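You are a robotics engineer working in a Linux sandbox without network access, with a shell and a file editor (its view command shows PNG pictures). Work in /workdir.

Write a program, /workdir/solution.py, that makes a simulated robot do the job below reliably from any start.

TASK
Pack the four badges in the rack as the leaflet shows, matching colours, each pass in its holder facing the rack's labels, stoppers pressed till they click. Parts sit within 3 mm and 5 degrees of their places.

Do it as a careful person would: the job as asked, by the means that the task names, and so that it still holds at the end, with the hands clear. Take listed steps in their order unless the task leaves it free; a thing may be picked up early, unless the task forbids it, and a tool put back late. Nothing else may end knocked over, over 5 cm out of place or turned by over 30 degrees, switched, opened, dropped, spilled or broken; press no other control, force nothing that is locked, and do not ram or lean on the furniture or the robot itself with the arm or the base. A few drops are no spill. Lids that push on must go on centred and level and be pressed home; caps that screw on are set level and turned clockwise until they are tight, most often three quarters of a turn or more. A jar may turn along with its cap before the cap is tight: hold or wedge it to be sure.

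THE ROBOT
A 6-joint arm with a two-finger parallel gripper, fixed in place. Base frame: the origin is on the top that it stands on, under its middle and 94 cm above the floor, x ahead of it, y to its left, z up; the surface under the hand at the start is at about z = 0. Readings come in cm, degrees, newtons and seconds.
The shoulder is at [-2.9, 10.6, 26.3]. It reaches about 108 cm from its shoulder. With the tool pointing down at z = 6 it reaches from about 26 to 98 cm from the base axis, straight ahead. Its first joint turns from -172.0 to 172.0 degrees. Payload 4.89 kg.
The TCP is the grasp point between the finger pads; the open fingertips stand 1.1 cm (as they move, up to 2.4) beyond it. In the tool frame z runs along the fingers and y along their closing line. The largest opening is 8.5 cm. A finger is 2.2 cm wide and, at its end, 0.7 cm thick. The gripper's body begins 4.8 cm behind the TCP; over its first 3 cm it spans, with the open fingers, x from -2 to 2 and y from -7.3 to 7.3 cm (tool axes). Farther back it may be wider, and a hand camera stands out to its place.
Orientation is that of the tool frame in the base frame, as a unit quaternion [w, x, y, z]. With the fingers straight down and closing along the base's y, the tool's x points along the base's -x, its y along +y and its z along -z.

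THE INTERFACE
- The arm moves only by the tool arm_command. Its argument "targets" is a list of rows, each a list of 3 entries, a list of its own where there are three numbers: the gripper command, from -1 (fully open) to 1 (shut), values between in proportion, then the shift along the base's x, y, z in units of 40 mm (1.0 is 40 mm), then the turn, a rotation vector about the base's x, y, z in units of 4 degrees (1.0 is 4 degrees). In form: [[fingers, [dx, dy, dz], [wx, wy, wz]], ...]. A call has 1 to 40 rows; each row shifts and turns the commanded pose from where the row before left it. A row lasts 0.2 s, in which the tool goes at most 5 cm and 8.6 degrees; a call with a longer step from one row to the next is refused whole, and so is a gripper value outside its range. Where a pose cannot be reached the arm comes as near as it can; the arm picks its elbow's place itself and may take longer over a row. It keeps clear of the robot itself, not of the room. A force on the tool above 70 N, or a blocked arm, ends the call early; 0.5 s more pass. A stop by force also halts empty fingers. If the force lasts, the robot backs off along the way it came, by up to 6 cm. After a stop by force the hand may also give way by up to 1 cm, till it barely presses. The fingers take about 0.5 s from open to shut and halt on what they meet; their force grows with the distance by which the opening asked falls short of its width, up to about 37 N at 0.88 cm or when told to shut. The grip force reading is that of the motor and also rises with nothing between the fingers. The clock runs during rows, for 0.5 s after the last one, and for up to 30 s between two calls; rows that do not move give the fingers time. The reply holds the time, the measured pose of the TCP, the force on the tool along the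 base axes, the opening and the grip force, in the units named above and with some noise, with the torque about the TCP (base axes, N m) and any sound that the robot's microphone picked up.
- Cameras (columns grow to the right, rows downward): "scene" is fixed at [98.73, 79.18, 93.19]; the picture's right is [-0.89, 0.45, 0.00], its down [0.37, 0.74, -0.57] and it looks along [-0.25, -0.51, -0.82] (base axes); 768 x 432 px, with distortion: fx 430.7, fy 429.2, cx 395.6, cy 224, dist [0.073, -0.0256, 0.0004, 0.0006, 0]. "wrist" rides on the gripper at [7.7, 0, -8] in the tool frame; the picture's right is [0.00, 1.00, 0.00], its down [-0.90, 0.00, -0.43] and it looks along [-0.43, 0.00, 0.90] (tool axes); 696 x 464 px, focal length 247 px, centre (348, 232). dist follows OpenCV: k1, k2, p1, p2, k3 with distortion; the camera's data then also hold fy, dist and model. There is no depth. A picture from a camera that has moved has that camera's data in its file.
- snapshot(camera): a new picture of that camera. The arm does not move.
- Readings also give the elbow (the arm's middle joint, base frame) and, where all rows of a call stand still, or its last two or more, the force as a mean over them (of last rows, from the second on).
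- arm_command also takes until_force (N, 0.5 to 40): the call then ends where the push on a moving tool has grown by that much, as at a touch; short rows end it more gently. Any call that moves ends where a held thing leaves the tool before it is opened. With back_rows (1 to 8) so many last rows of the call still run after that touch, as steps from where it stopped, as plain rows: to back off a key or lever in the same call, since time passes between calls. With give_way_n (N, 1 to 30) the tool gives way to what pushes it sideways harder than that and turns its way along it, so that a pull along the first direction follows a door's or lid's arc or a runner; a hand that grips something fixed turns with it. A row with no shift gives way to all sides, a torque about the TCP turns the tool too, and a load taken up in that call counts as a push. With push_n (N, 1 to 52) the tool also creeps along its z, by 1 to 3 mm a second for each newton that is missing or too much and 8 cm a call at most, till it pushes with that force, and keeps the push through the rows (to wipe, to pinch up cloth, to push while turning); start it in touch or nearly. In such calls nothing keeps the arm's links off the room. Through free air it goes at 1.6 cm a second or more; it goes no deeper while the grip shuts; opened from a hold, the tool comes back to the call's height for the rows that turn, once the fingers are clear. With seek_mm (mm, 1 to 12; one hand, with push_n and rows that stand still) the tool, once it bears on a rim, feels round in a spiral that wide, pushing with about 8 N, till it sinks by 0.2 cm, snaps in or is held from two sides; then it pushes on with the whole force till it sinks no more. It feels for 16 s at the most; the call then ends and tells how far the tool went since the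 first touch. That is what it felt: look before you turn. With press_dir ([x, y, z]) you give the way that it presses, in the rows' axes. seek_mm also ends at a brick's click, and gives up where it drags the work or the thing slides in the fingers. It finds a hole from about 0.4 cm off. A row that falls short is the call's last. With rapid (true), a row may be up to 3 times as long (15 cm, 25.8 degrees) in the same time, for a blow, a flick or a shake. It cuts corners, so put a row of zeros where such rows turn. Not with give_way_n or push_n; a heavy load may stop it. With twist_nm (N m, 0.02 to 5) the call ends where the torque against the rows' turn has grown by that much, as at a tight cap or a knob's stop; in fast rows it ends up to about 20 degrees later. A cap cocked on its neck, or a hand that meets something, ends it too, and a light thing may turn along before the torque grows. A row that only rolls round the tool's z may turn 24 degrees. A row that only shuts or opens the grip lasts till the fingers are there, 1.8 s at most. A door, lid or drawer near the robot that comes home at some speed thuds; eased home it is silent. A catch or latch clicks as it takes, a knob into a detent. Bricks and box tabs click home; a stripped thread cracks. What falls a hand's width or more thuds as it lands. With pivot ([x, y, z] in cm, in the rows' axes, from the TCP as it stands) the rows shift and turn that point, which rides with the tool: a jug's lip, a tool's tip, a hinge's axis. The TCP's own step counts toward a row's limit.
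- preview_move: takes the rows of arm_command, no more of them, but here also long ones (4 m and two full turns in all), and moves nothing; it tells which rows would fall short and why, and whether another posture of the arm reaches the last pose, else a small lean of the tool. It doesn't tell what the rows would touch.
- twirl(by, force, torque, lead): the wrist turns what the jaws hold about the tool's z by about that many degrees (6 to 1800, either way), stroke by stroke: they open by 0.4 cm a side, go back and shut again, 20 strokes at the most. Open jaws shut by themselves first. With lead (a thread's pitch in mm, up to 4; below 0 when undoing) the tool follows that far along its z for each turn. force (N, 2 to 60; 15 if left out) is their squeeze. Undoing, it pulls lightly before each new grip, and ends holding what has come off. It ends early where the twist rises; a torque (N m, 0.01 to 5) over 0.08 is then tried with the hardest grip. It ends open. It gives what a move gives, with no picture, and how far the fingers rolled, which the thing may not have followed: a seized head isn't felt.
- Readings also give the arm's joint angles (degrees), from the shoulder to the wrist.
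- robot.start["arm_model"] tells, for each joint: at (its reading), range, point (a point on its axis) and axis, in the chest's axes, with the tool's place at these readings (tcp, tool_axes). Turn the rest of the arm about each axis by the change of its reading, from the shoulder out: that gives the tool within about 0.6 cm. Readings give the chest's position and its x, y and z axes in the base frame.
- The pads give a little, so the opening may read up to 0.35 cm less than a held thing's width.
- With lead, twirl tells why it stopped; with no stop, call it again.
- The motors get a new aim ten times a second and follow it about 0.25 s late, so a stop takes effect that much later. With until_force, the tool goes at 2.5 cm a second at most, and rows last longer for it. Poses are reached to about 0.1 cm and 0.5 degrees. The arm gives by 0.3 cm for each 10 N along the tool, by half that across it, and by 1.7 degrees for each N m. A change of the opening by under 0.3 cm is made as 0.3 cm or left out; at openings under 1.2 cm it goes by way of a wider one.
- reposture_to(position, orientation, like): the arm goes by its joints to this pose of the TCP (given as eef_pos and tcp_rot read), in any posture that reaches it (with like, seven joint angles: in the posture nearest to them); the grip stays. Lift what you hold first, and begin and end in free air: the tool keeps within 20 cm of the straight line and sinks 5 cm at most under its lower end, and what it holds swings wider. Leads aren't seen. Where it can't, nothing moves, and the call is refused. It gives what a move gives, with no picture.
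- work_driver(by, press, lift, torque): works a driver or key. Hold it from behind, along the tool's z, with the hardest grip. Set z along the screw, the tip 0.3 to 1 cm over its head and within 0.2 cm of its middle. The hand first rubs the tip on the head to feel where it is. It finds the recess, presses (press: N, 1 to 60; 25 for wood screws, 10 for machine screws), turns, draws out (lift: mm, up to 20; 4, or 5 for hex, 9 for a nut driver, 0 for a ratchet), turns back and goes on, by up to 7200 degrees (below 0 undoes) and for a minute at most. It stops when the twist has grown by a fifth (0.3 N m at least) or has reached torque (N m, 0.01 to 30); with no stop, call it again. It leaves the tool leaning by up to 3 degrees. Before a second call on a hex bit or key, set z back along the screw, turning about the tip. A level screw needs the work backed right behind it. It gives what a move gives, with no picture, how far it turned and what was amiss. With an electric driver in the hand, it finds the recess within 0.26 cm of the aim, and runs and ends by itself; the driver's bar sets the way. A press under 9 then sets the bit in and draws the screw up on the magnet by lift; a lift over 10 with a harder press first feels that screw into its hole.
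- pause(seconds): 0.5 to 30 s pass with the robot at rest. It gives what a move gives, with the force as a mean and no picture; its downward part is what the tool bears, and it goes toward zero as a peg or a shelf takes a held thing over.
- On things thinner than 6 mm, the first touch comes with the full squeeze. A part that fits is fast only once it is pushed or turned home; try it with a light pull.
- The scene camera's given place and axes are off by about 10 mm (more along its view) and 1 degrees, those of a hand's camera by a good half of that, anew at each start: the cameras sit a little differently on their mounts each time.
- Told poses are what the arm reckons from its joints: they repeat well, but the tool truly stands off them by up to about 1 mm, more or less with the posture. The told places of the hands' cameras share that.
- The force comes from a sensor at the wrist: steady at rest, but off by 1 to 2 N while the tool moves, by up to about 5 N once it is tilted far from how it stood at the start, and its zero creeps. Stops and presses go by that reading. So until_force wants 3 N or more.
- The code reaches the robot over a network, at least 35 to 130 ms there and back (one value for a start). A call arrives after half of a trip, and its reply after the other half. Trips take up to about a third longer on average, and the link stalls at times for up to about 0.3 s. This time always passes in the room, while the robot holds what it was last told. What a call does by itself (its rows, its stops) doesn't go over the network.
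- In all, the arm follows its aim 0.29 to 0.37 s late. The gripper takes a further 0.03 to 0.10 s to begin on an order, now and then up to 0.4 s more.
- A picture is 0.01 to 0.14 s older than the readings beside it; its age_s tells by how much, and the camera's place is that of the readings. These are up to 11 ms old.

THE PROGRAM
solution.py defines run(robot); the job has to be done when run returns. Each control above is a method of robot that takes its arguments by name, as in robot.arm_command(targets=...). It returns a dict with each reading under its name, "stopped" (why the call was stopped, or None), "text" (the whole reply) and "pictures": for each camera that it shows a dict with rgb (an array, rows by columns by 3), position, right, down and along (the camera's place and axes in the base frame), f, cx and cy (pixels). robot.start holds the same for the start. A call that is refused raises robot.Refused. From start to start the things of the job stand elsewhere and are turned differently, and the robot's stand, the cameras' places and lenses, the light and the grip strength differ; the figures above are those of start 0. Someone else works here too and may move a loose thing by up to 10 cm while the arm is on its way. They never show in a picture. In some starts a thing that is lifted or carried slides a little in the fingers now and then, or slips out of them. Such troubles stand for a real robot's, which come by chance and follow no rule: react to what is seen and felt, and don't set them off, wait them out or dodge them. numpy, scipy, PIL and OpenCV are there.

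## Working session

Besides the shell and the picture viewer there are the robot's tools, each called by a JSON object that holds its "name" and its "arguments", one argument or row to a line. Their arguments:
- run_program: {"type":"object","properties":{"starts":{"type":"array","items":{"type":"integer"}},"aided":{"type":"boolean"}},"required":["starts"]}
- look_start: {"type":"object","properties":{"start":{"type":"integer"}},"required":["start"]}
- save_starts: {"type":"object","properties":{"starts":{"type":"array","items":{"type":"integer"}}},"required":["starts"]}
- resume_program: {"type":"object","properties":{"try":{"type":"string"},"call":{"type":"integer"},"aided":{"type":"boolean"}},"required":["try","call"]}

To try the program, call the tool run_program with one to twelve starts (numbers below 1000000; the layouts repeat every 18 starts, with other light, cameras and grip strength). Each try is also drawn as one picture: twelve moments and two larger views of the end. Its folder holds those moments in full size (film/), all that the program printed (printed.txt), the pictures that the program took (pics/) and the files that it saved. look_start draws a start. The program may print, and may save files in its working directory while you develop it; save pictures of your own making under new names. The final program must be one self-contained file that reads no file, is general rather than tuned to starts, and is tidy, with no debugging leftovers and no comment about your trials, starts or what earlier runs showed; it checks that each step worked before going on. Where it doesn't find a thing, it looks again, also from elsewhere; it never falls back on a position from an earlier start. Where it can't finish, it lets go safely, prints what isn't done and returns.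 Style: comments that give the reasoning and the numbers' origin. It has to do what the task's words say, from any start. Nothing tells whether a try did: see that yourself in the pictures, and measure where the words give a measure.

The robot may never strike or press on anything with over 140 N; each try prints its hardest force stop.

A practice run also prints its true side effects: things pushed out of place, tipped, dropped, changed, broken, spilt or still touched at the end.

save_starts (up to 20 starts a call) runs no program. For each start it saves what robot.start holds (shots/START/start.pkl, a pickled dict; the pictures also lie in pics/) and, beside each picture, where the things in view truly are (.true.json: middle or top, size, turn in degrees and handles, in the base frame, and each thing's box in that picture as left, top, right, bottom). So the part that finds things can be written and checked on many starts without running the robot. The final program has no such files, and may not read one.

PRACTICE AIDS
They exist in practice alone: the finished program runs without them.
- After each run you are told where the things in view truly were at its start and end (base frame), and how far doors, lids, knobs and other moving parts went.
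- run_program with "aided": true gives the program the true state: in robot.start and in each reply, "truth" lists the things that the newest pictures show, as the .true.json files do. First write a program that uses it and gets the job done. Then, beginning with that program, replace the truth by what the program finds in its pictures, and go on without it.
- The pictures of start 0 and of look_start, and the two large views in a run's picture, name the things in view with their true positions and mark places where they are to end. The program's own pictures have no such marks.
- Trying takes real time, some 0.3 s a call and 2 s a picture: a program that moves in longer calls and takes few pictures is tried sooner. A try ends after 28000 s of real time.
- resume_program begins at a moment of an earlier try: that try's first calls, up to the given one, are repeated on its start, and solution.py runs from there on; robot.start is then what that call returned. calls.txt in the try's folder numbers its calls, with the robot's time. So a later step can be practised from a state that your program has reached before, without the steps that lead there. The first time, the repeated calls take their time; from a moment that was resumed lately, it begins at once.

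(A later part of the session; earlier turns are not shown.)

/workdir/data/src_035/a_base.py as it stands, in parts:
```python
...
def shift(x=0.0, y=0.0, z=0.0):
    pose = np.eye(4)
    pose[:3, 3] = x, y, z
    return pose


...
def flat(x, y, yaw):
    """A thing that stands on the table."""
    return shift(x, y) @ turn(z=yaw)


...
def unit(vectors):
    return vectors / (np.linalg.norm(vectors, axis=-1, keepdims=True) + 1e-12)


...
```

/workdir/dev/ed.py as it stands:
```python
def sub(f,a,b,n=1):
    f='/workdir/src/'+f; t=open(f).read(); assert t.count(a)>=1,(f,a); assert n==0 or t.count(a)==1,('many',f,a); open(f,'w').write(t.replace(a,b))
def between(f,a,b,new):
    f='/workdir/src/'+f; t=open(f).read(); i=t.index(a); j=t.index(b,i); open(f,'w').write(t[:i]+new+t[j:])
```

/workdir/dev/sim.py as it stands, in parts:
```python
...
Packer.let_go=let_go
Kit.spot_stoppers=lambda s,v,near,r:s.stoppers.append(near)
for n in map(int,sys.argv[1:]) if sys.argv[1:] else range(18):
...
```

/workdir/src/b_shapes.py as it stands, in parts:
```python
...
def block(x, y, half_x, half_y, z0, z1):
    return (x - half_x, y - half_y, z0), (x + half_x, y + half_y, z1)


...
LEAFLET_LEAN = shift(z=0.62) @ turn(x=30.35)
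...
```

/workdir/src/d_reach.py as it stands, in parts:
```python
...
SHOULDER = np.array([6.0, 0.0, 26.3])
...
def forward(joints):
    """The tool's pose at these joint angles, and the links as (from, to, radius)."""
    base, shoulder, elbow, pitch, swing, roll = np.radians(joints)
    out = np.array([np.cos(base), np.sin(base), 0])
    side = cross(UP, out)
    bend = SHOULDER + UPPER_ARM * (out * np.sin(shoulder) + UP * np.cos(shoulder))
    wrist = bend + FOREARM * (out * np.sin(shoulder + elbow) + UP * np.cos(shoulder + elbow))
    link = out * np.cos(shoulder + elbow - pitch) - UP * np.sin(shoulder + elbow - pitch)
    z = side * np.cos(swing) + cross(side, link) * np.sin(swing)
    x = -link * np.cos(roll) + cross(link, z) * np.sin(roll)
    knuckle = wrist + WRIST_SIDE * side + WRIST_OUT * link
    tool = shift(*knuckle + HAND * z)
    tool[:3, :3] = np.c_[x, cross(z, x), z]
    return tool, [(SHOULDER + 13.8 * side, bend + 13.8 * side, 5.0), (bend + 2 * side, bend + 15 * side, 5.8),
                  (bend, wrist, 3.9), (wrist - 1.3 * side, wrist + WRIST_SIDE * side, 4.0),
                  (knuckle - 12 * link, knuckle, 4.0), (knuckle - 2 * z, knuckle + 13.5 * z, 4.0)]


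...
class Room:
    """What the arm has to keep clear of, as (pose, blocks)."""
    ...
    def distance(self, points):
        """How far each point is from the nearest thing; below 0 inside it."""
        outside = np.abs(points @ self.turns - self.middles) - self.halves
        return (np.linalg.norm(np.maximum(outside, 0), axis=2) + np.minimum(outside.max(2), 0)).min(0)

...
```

View /workdir/v/a.png

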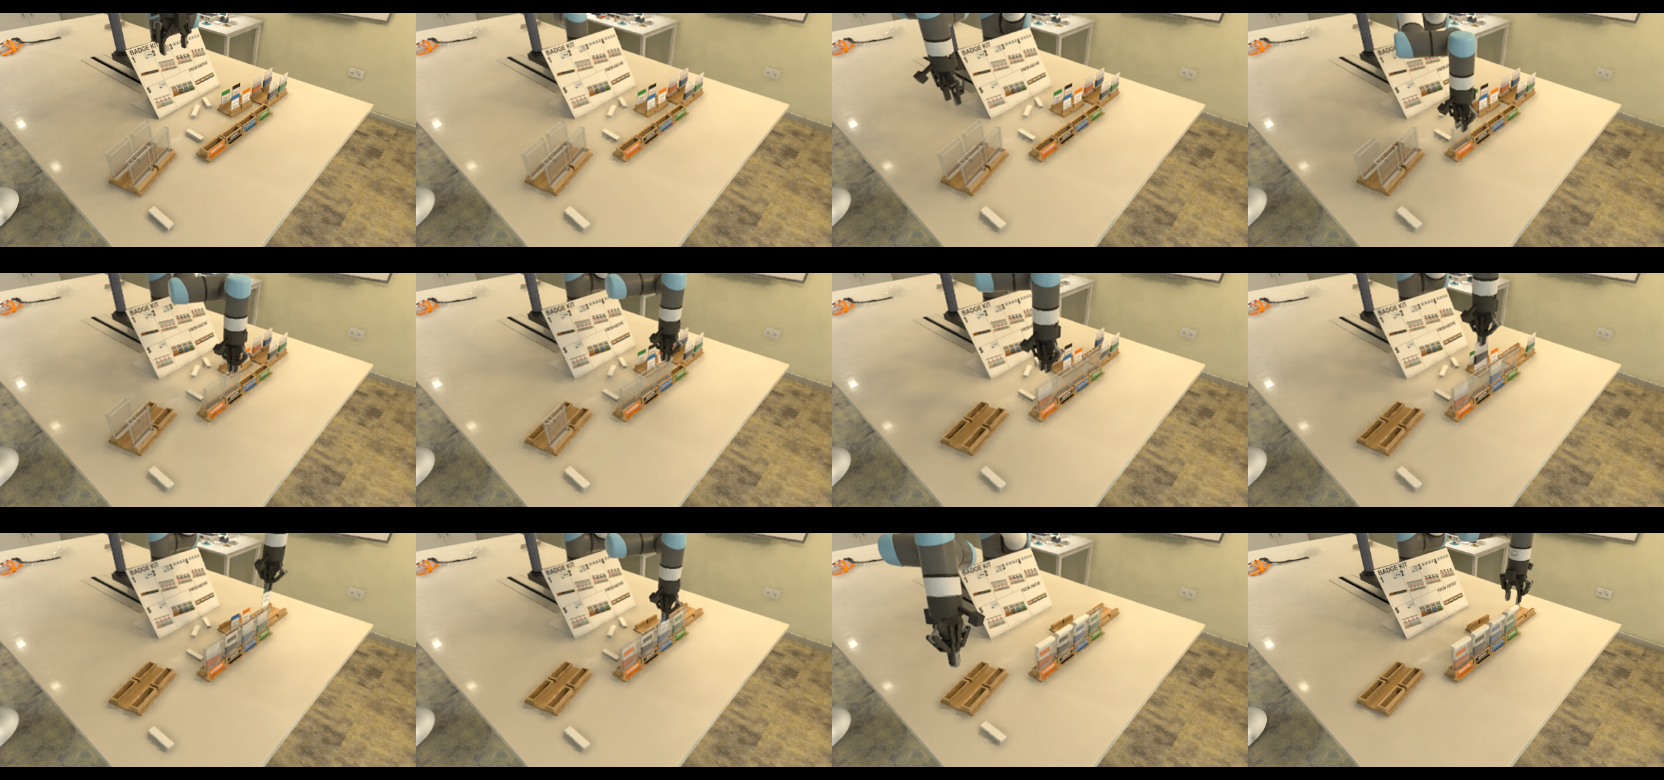

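```bash
cd /workdir/dev; cat > t1.py <<'E'
from g1 import *
for L in (flat(43.25,-14.88,-88.28),flat(43.6,-14.8,-87.7),flat(43.1,-14.8,-87.7)):
    B=Room([(L@LEAFLET_LEAN,[block(0, -0.25, 21.8, 0.25, 0, 29.9)])]); B.turns,B.middles,B.halves=B.turns[-1:],B.middles[-1:],B.halves[-1:]
    a,b,r=forward([-55,75.6,15,140,90,0])[1][0]; print(B.distance(np.linspace(a,b,200)).min())
E
python t1.py; python - <<'E'
from ed import *
sub('d_reach.py','bend + 13.8 * side, 5.0)','bend + 13.8 * side, 4.5)')
t=open('sim.py').read()
t=t.replace("Kit.spot_stoppers=lambda s,v,near,r:s.stoppers.append(near)","Kit.spot_stoppers=lambda s,v,near,r:s.stoppers.append(shift(*(0.4*unit(SHOULDER[:2]-near[:2,3])*(r==10)))@near)")
open('sim.py','w').write(t)
E
(python sim.py 3 7 > /tmp/s1.txt 2>&1 &  python sim.py 14  > /tmp/s2.txt 2>&1; wait); cat /tmp/s1.txt /tmp/s2.txt | grep -v "All four" | cut -c1-700
```

```text
4.187568846921175
4.291605490565599
4.077263234965498
3|2908|h0.5 l-0.2|8s|tudied rack [0,0,0] 1 2|drag stopper [83,-67,1] L40|drag stopper [83,-67,1] L40|drag stopper [83,-66,1] L40|drag stopper [82,-66,1] L40|drag stopper [82,-66,1] L40|fetch stopper [82,-65,1] to [63,-36,91] [-3,1,-30] L40
7|2830|h14.2 l0.8|4s|tudied rack [0,0,-0] 1 2|S (-5.3,3.8) (None,0) p2 L15|slide S [-1,-2,15] (-5.3,-3.8) L0|S (5.3,3.8) (None,0) p3 L20|slide S [1,2,-15] (-5.3,-3.8) L0|B (4.8,4.2) ('black',0) p1 L10|B (-4.8,4.2) ('green',0) p3 L25|fetch stopper [98,42,-130] to [77,26,-40] [3,-0,165] L25
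14|2707|h4.5 l0.5|6s|tudied rack [0,0,0] 1 2|fetch stopper [102,20,-11] to [67,22,124] [-3,-1,30] L35
```

```bash
cd /workdir; wc -l src/*.py; cat build.py; ls runs | tail -5; cat src/a_base.py src/b_shapes.py
```

```text
   143 src/a_base.py
   128 src/b_shapes.py
   410 src/c_vision.py
   139 src/d_reach.py
   106 src/dd_fallen.py
   120 src/e_arm.py
   445 src/f_kit.py
   595 src/g_pack.py
  2086 total
import glob,re,sys
def build(debug=True,extra=''):
    t=''.join(open(f).read() for f in sorted(glob.glob('/workdir/src/*.py')))
    if not debug:
        t=re.sub(r'(?ms)^[ \t]*#DBG\{\n.*?^[ \t]*#DBG\}\n','',t)
        t=''.join(l for l in t.splitlines(True) if '#DBG' not in l)
    return t+extra
if __name__=='__main__':
    extra=open(sys.argv[2]).read() if len(sys.argv)>2 else ''
    open('/workdir/solution.py','w').write(build(sys.argv[1]!='final',extra))
036_start61
036_start62
036_start63
036_start64
036_start65
"""Packs four badges: sleeves, lanyard bundles, passes and stoppers, in the leaflet's order.

Lengths are in cm and angles in degrees; a pose is a 4 x 4 matrix in the base frame, and the
table top is z = 0.  Each thing's own frame has x along its width, y towards its front and its
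origin in the middle of its foot.
"""
import collections
import contextlib
import functools
import itertools

import cv2
import numpy as np
from scipy import fft
from scipy.spatial.transform import Rotation

UP = np.array([0.0, 0.0, 1.0])


class Trouble(Exception):
    """A step did not work; the text says what was seen or felt."""


class Lost(Trouble):
    """A part has left the fingers, or is not where they went for it."""


class Stuck(Exception):
    """The job can't be finished; the text says why."""


# ---------------------------------------------------------------------------------- poses

def shift(x=0.0, y=0.0, z=0.0):
    pose = np.eye(4)
    pose[:3, 3] = x, y, z
    return pose


def turn(x=0.0, y=0.0, z=0.0):
    """The pose that turns by this rotation vector."""
    pose = np.eye(4)
    pose[:3, :3] = cv2.Rodrigues(np.radians([x, y, z]).astype(float))[0]
    return pose


def flat(x, y, yaw):
    """A thing that stands on the table."""
    return shift(x, y) @ turn(z=yaw)


def inv(pose):
    back = np.eye(4)
    back[:3, :3] = pose[:3, :3].T
    back[:3, 3] = -pose[:3, 3] @ pose[:3, :3]
    return back


def apply(pose, points):
    return np.asarray(points, float) @ pose[:3, :3].T + pose[:3, 3]


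def yaw_of(pose):
    return np.degrees(np.arctan2(pose[1, 0], pose[0, 0]))


def step_between(a, b):
    """The shift and the rotation vector, in base axes, that take pose a to pose b."""
    return b[:3, 3] - a[:3, 3], Rotation.from_matrix(b[:3, :3] @ a[:3, :3].T).as_rotvec(degrees=True)


def gap(a, b):
    """How far two poses are apart: (cm, degrees)."""
    return tuple(np.linalg.norm(part) for part in step_between(a, b))


def between(a, b, t):
    move, spin = step_between(a, b)
    pose = turn(*spin * t) @ a
    pose[:3, 3] = a[:3, 3] + move * t
    return pose


def raised(pose, z):
    return shift(z=z) @ pose


def unit(vectors):
    return vectors / (np.linalg.norm(vectors, axis=-1, keepdims=True) + 1e-12)


def above(tool, distance):
    """The tool drawn back, as steeply up as the plane of its pads allows."""
    return shift(*distance * unit(UP - tool[2, 1] * tool[:3, 1])) @ tool


def pose_of(position, columns):
    pose = shift(*position)
    u, _, v = np.linalg.svd(np.array(columns, float).T)
    pose[:3, :3] = u @ v
    return pose


# Fingers straight down, closing along y; the camera is then on the -x side and looks towards +x.
DOWN = np.diag([-1.0, 1.0, -1.0, 1.0])
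#DBG{
import pickle, time
_LOG = []; _N = [0]; _TRUTH = [None]; _TAG = ['']
def log(*a):
    if isinstance(a[0], str) and a[0] == 'cmd':
        o = a[3]; _CLK[0] = o['clock']
        a = ('  cmd', a[1], a[2] or '', o['clock'], o['eef_pos'], 'F', o['wrist_force'], o['ft_torque'], 'w', o['width'], o['grasp_force'], (o['stopped'] or '').replace('the force on the tool changed by as much as was asked; the commanded pose now lies on the row\'s line, as far along as the tool got', 'touch'), o.get('heard', ''))
    with open('log.txt', 'a') as f:
        print(*[np.round(x, 2).tolist() if isinstance(x, (np.ndarray, np.floating)) else x for x in a], file=f)
_CLK = [0]
def keep(view, shot):
    view.number = _N[0]; _N[0] += 1; _TRUTH[0] = shot.get('truth'); view.truth = _TRUTH[0]
    pic = dict(shot['pictures']['wrist']); pic['rgb'] = cv2.imencode('.png', pic['rgb'])[1]
    pickle.dump(dict(picture=pic, width=view.opening, truth=view.truth, mount=view.mount.true, tag=_TAG[0], state=state()), open('v%03d.pkl' % view.number, 'wb'))
    log('look', view.number, _TAG[0], view.tool[:3, 3])
    return view
_HELD = []; _P = [None]; _LAST = [None]
def in_hand(arm):
    if _HELD and arm.reply.get('truth'):
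        _TRUTH[0] = arm.reply['truth']; pose = arm.pose @ inv(_HELD[1]); T = tparts(_HELD[0]); c = apply(pose, (0, 0, _HELD[2] / 2))
        if T:
            t = min(T, key=lambda t: np.linalg.norm(t[1][:3, 3] - c))[0]; off = apply(inv(pose), t['centre']) - (0, 0, _HELD[2] / 2)
            if _LAST[0] is not None and (np.abs(off - _LAST[0])[[0, 2]].max() > 0.25): log('! hand', _CLK[0], arm.pose[2, 3].round(), off, 'tilt', t['tilt'], t['foot_top_z'], 'w', arm.opening, arm.reply['stopped'] or '', arm.reply.get('heard', ''))
            _LAST[0] = off
    else: _LAST[0] = None
def state():
    if _P[0] is None: return None
    k = _P[0].kit
    return dict(rack=k.rack, leaflet=k.leaflet, stands={K.name: (s.pose, dict(s.parts)) for K, s in k.stands.items()}, stoppers=list(k.stoppers), strays=[(s.kind.name, s.colour, s.pose) for s in k.strays], packed=list(k.packed), labels=k.labels, grasp=_P[0].grasp)
def xyy(T): return np.array([T[0, 3], T[1, 3], yaw_of(T)])
def tparts(kind):
    return [(t, shift(*t['centre'])) for t in _TRUTH[0] or [] if [k for k in ('stopper', 'sleeve', 'bundle', 'pass') if k in t['name']][0] == kind]
def tcheck(label, kind, pose, height):
    c = apply(pose, (0, 0, height / 2)); T = tparts(kind)
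    if T:
        t = min(T, key=lambda t: np.linalg.norm(t[1][:3, 3] - c))[0]
        log('TRUE', label, t['name'], 'off', apply(inv(pose), t['centre']) - (0, 0, height / 2), 'yaw', round(float((t['yaw'] + 180 - yaw_of(pose) + 180) % 360 - 180), 1), 'tilt', t['tilt'], t['foot_top_z'])
#DBG}

# --------------------------------------------------------------------------------- shapes

def outline(x, y, half_x, half_y, z):
    """The four edges of a level rectangle."""
    corners = [(x + a * half_x, y + b * half_y, z) for a, b in ((-1, -1), (1, -1), (1, 1), (-1, 1))]
    return list(zip(corners, corners[1:] + corners[:1]))


def face_outline(half_x, y, z0, z1):
    """The four edges of an upright rectangle: foot, side, top, side."""
    corners = [(-half_x, y, z0), (half_x, y, z0), (half_x, y, z1), (-half_x, y, z1)]
    return list(zip(corners, corners[1:] + corners[:1]))


def block(x, y, half_x, half_y, z0, z1):
    return (x - half_x, y - half_y, z0), (x + half_x, y + half_y, z1)


def filled(blocks, spacing):
    """Points all through the blocks."""
    return np.array([p for low, high in blocks for p in itertools.product(
        *(np.linspace(a, b, 1 + int(np.ceil(abs(b - a) / spacing))) for a, b in zip(low, high)))])


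def walls(x, y, outer, inner, top):
    """The four walls of a pocket, as blocks."""
    (a, b), (c, d) = outer, inner
    return ([block(x, y + s * (b + d) / 2, a, (b - d) / 2, 0, top) for s in (-1, 1)]
            + [block(x + s * (a + c) / 2, y, (a - c) / 2, b, 0, top) for s in (-1, 1)])


class Shape:
    """The edges that a thing shows, as points with tangents, and the blocks that hide them."""

    def __init__(self, edges, blocks=(), spacing=0.5):
        points, tangents = [], []
        for start, end in np.array(edges, float):
            length = np.linalg.norm(end - start)
            count = max(1, int(length / spacing))
            points += [start + (end - start) * (k + 1) / (count + 1) for k in range(count)]
            tangents += [(end - start) / length] * count
        self.points, self.tangents = np.array(points), np.array(tangents)
        self.blocks = np.array(blocks, float).reshape(-1, 2, 3)


# All sizes below were measured by fitting these outlines to calibrated close-ups of the kit.
POCKET_X = (15.6, 5.2, -5.2, -15.6)     # the rack's pockets, left to right as seen from its labels


def rack_shape():
    edges, blocks = outline(0, 0, 21.2, 3.2, 1.2), [block(0, 0, 21.2, 3.2, -1, 1.2)]
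    for x in POCKET_X:
        edges += outline(x, 0, 4.9, 1.745, 4.0) + outline(x, 0, 4.25, 1.1, 3.75)
        blocks += walls(x, 0, (4.9, 1.745), (4.25, 1.1), 3.75)
    return Shape(edges, blocks)


def leaflet_shape():
    """The board's outline and its long printed lines."""
    lines = [((-21, 0), (21, 0)), ((-21, 30), (21, 30)), ((-21, 0), (-21, 30)), ((21, 0), (21, 30)),
             ((-20, 26.8), (20, 26.8)), ((-20, 13.6), (20, 13.6)), ((-20, 7.35), (-6.4, 7.35)), ((-20, 5.3), (-6.4, 5.3))]
    return Shape([apply(LEAFLET_LEAN, [(x, 0, z) for x, z in line]) for line in lines], spacing=1.0)


def patch(half_x, y, z0, z1):
    """Level rows of points all over an upright rectangle on a thing's face."""
    x, z = np.meshgrid(np.linspace(-half_x, half_x, 12), np.linspace(z0, z1, 12))
    return np.dstack([x, np.full_like(x, y), z])


# How a thing is gripped: the height of its top, how far below that the fingertips go, the
# opening to come with, and the width that the gripper then reads.
Hold = collections.namedtuple("Hold", "top depth opening width")


class Kind:
    """One sort of part: its half width, half thickness and height, and how it is gripped."""

    def __init__(self, name, size, hold):
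        self.name, self.size, self.hold = name, size, Hold(size[2], *hold)
        self.body = block(0, 0, *size[:2], 0, size[2])


class Slotted(Kind):
    """A sort of part that comes upright in a stand with four slots (all widths are halves)."""

    def __init__(self, name, size, hold, opaque, slot, outer, inner, top):
        super().__init__(name, size, hold)
        self.top = top
        self.opaque = [block(0, 0, *b) for b in opaque]     # what it hides, leaning either way in its slot
        self.base = (slot[0] + outer[0] + 0.25, slot[1] + outer[1] + 0.85)
        self.slots = [(a * slot[0], b * slot[1]) for a in (-1, 1) for b in (-1, 1)]
        edges, blocks = outline(0, 0, *self.base, 1.0), [block(0, 0, *self.base, -1, 1.0)]
        for x, y in self.slots:
            edges += outline(x, y, *outer, top) + outline(x, y, *inner, top)
            blocks += walls(x, y, outer, inner, top)
        self.stand = Shape(edges, blocks)
        # The stand is pulled by an empty slot: by its outer wall if a finger fits in, else by both walls.
        thickness = outer[1] - inner[1] if inner[1] > 1 else 2 * outer[1]
        self.handle, self.handle_offset = Hold(top, 1.3, thickness + 1.8, thickness), outer[1] - thickness / 2


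LEAFLET_LEAN = shift(z=0.62) @ turn(x=30.35)
RACK, LEAFLET = rack_shape(), leaflet_shape()
SLEEVE = Slotted("sleeve", (4.2, 1.05, 11.6), (2.6, 4.5, 2.1), [],
                 slot=(5.3, 3.8), outer=(4.8, 1.65), inner=(4.3, 1.15), top=2.8)
BUNDLE = Slotted("bundle", (3.7, 0.65, 10.4), (1.9, 2.5, 0.16), [(3.8, 0.8, 0, 5.8), (3.6, 0.45, 0, 10.5)],
                 slot=(4.8, 4.2), outer=(4.1, 0.8), inner=(3.57, 0.28), top=2.8)
PASS = Slotted("pass", (2.7, 0.04, 8.56), (1.8, 2.5, 0.08), [(2.8, 0.15, 0, 4), (2.8, 0.35, 4, 8.6)],
               slot=(3.8, 3.0), outer=(3.3, 0.57), inner=(2.85, 0.12), top=3.2)
# A stopper is held by its head alone: fingertips lower than that would land on the sleeve's rim.
STOPPER = Kind("stopper", (4.2, 1.05, 1.7), (0.95, 4.0, 2.1))
STOPPER_HEAD = Shape(outline(0, 0, 4.2, 1.05, 1.7) + outline(0, 0, 4.2, 1.05, 0.6),
                     [block(0, 0, 4.2, 1.05, 0.6, 1.7)], 0.3)
STEPS = [SLEEVE, BUNDLE, PASS, STOPPER]
# What shows of a part that has fallen: a sleeve's floor, rim and side seams; a holder's plate and
# the lanyard wound round it; a pass's outline.
FALLEN = {SLEEVE: Shape([edge for z in (0, 11.25, 11.6) for edge in outline(0, 0, 4.2, 1.05, z)]
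                        + face_outline(4.2, 0, 0.5, 11.1)[1::2] + face_outline(3.95, 0, 0.5, 11.1)[1::2]),
          BUNDLE: Shape(face_outline(3.5, -0.1, 0, 10.4)
                        + face_outline(3.6, 0.6, 2.8, 5.7) + face_outline(3.6, -0.6, 2.8, 5.7),
                        [block(0, -0.1, 3.5, 0.08, 0, 10.4), block(0, 0, 3.6, 0.6, 2.8, 5.7)]),
          PASS: Shape(face_outline(2.7, 0, 0, 8.56))}
# A lying part can only be gripped across its width, with the fingertips just off the table.
# That would buckle a pass.
ACROSS = {SLEEVE: Hold(1.05, 1.55, 8.5, 8.4), BUNDLE: Hold(0.65, 1.2, 8.5, 7.0)}
RIM = 12.8                              # the top of a sleeve in the rack
```

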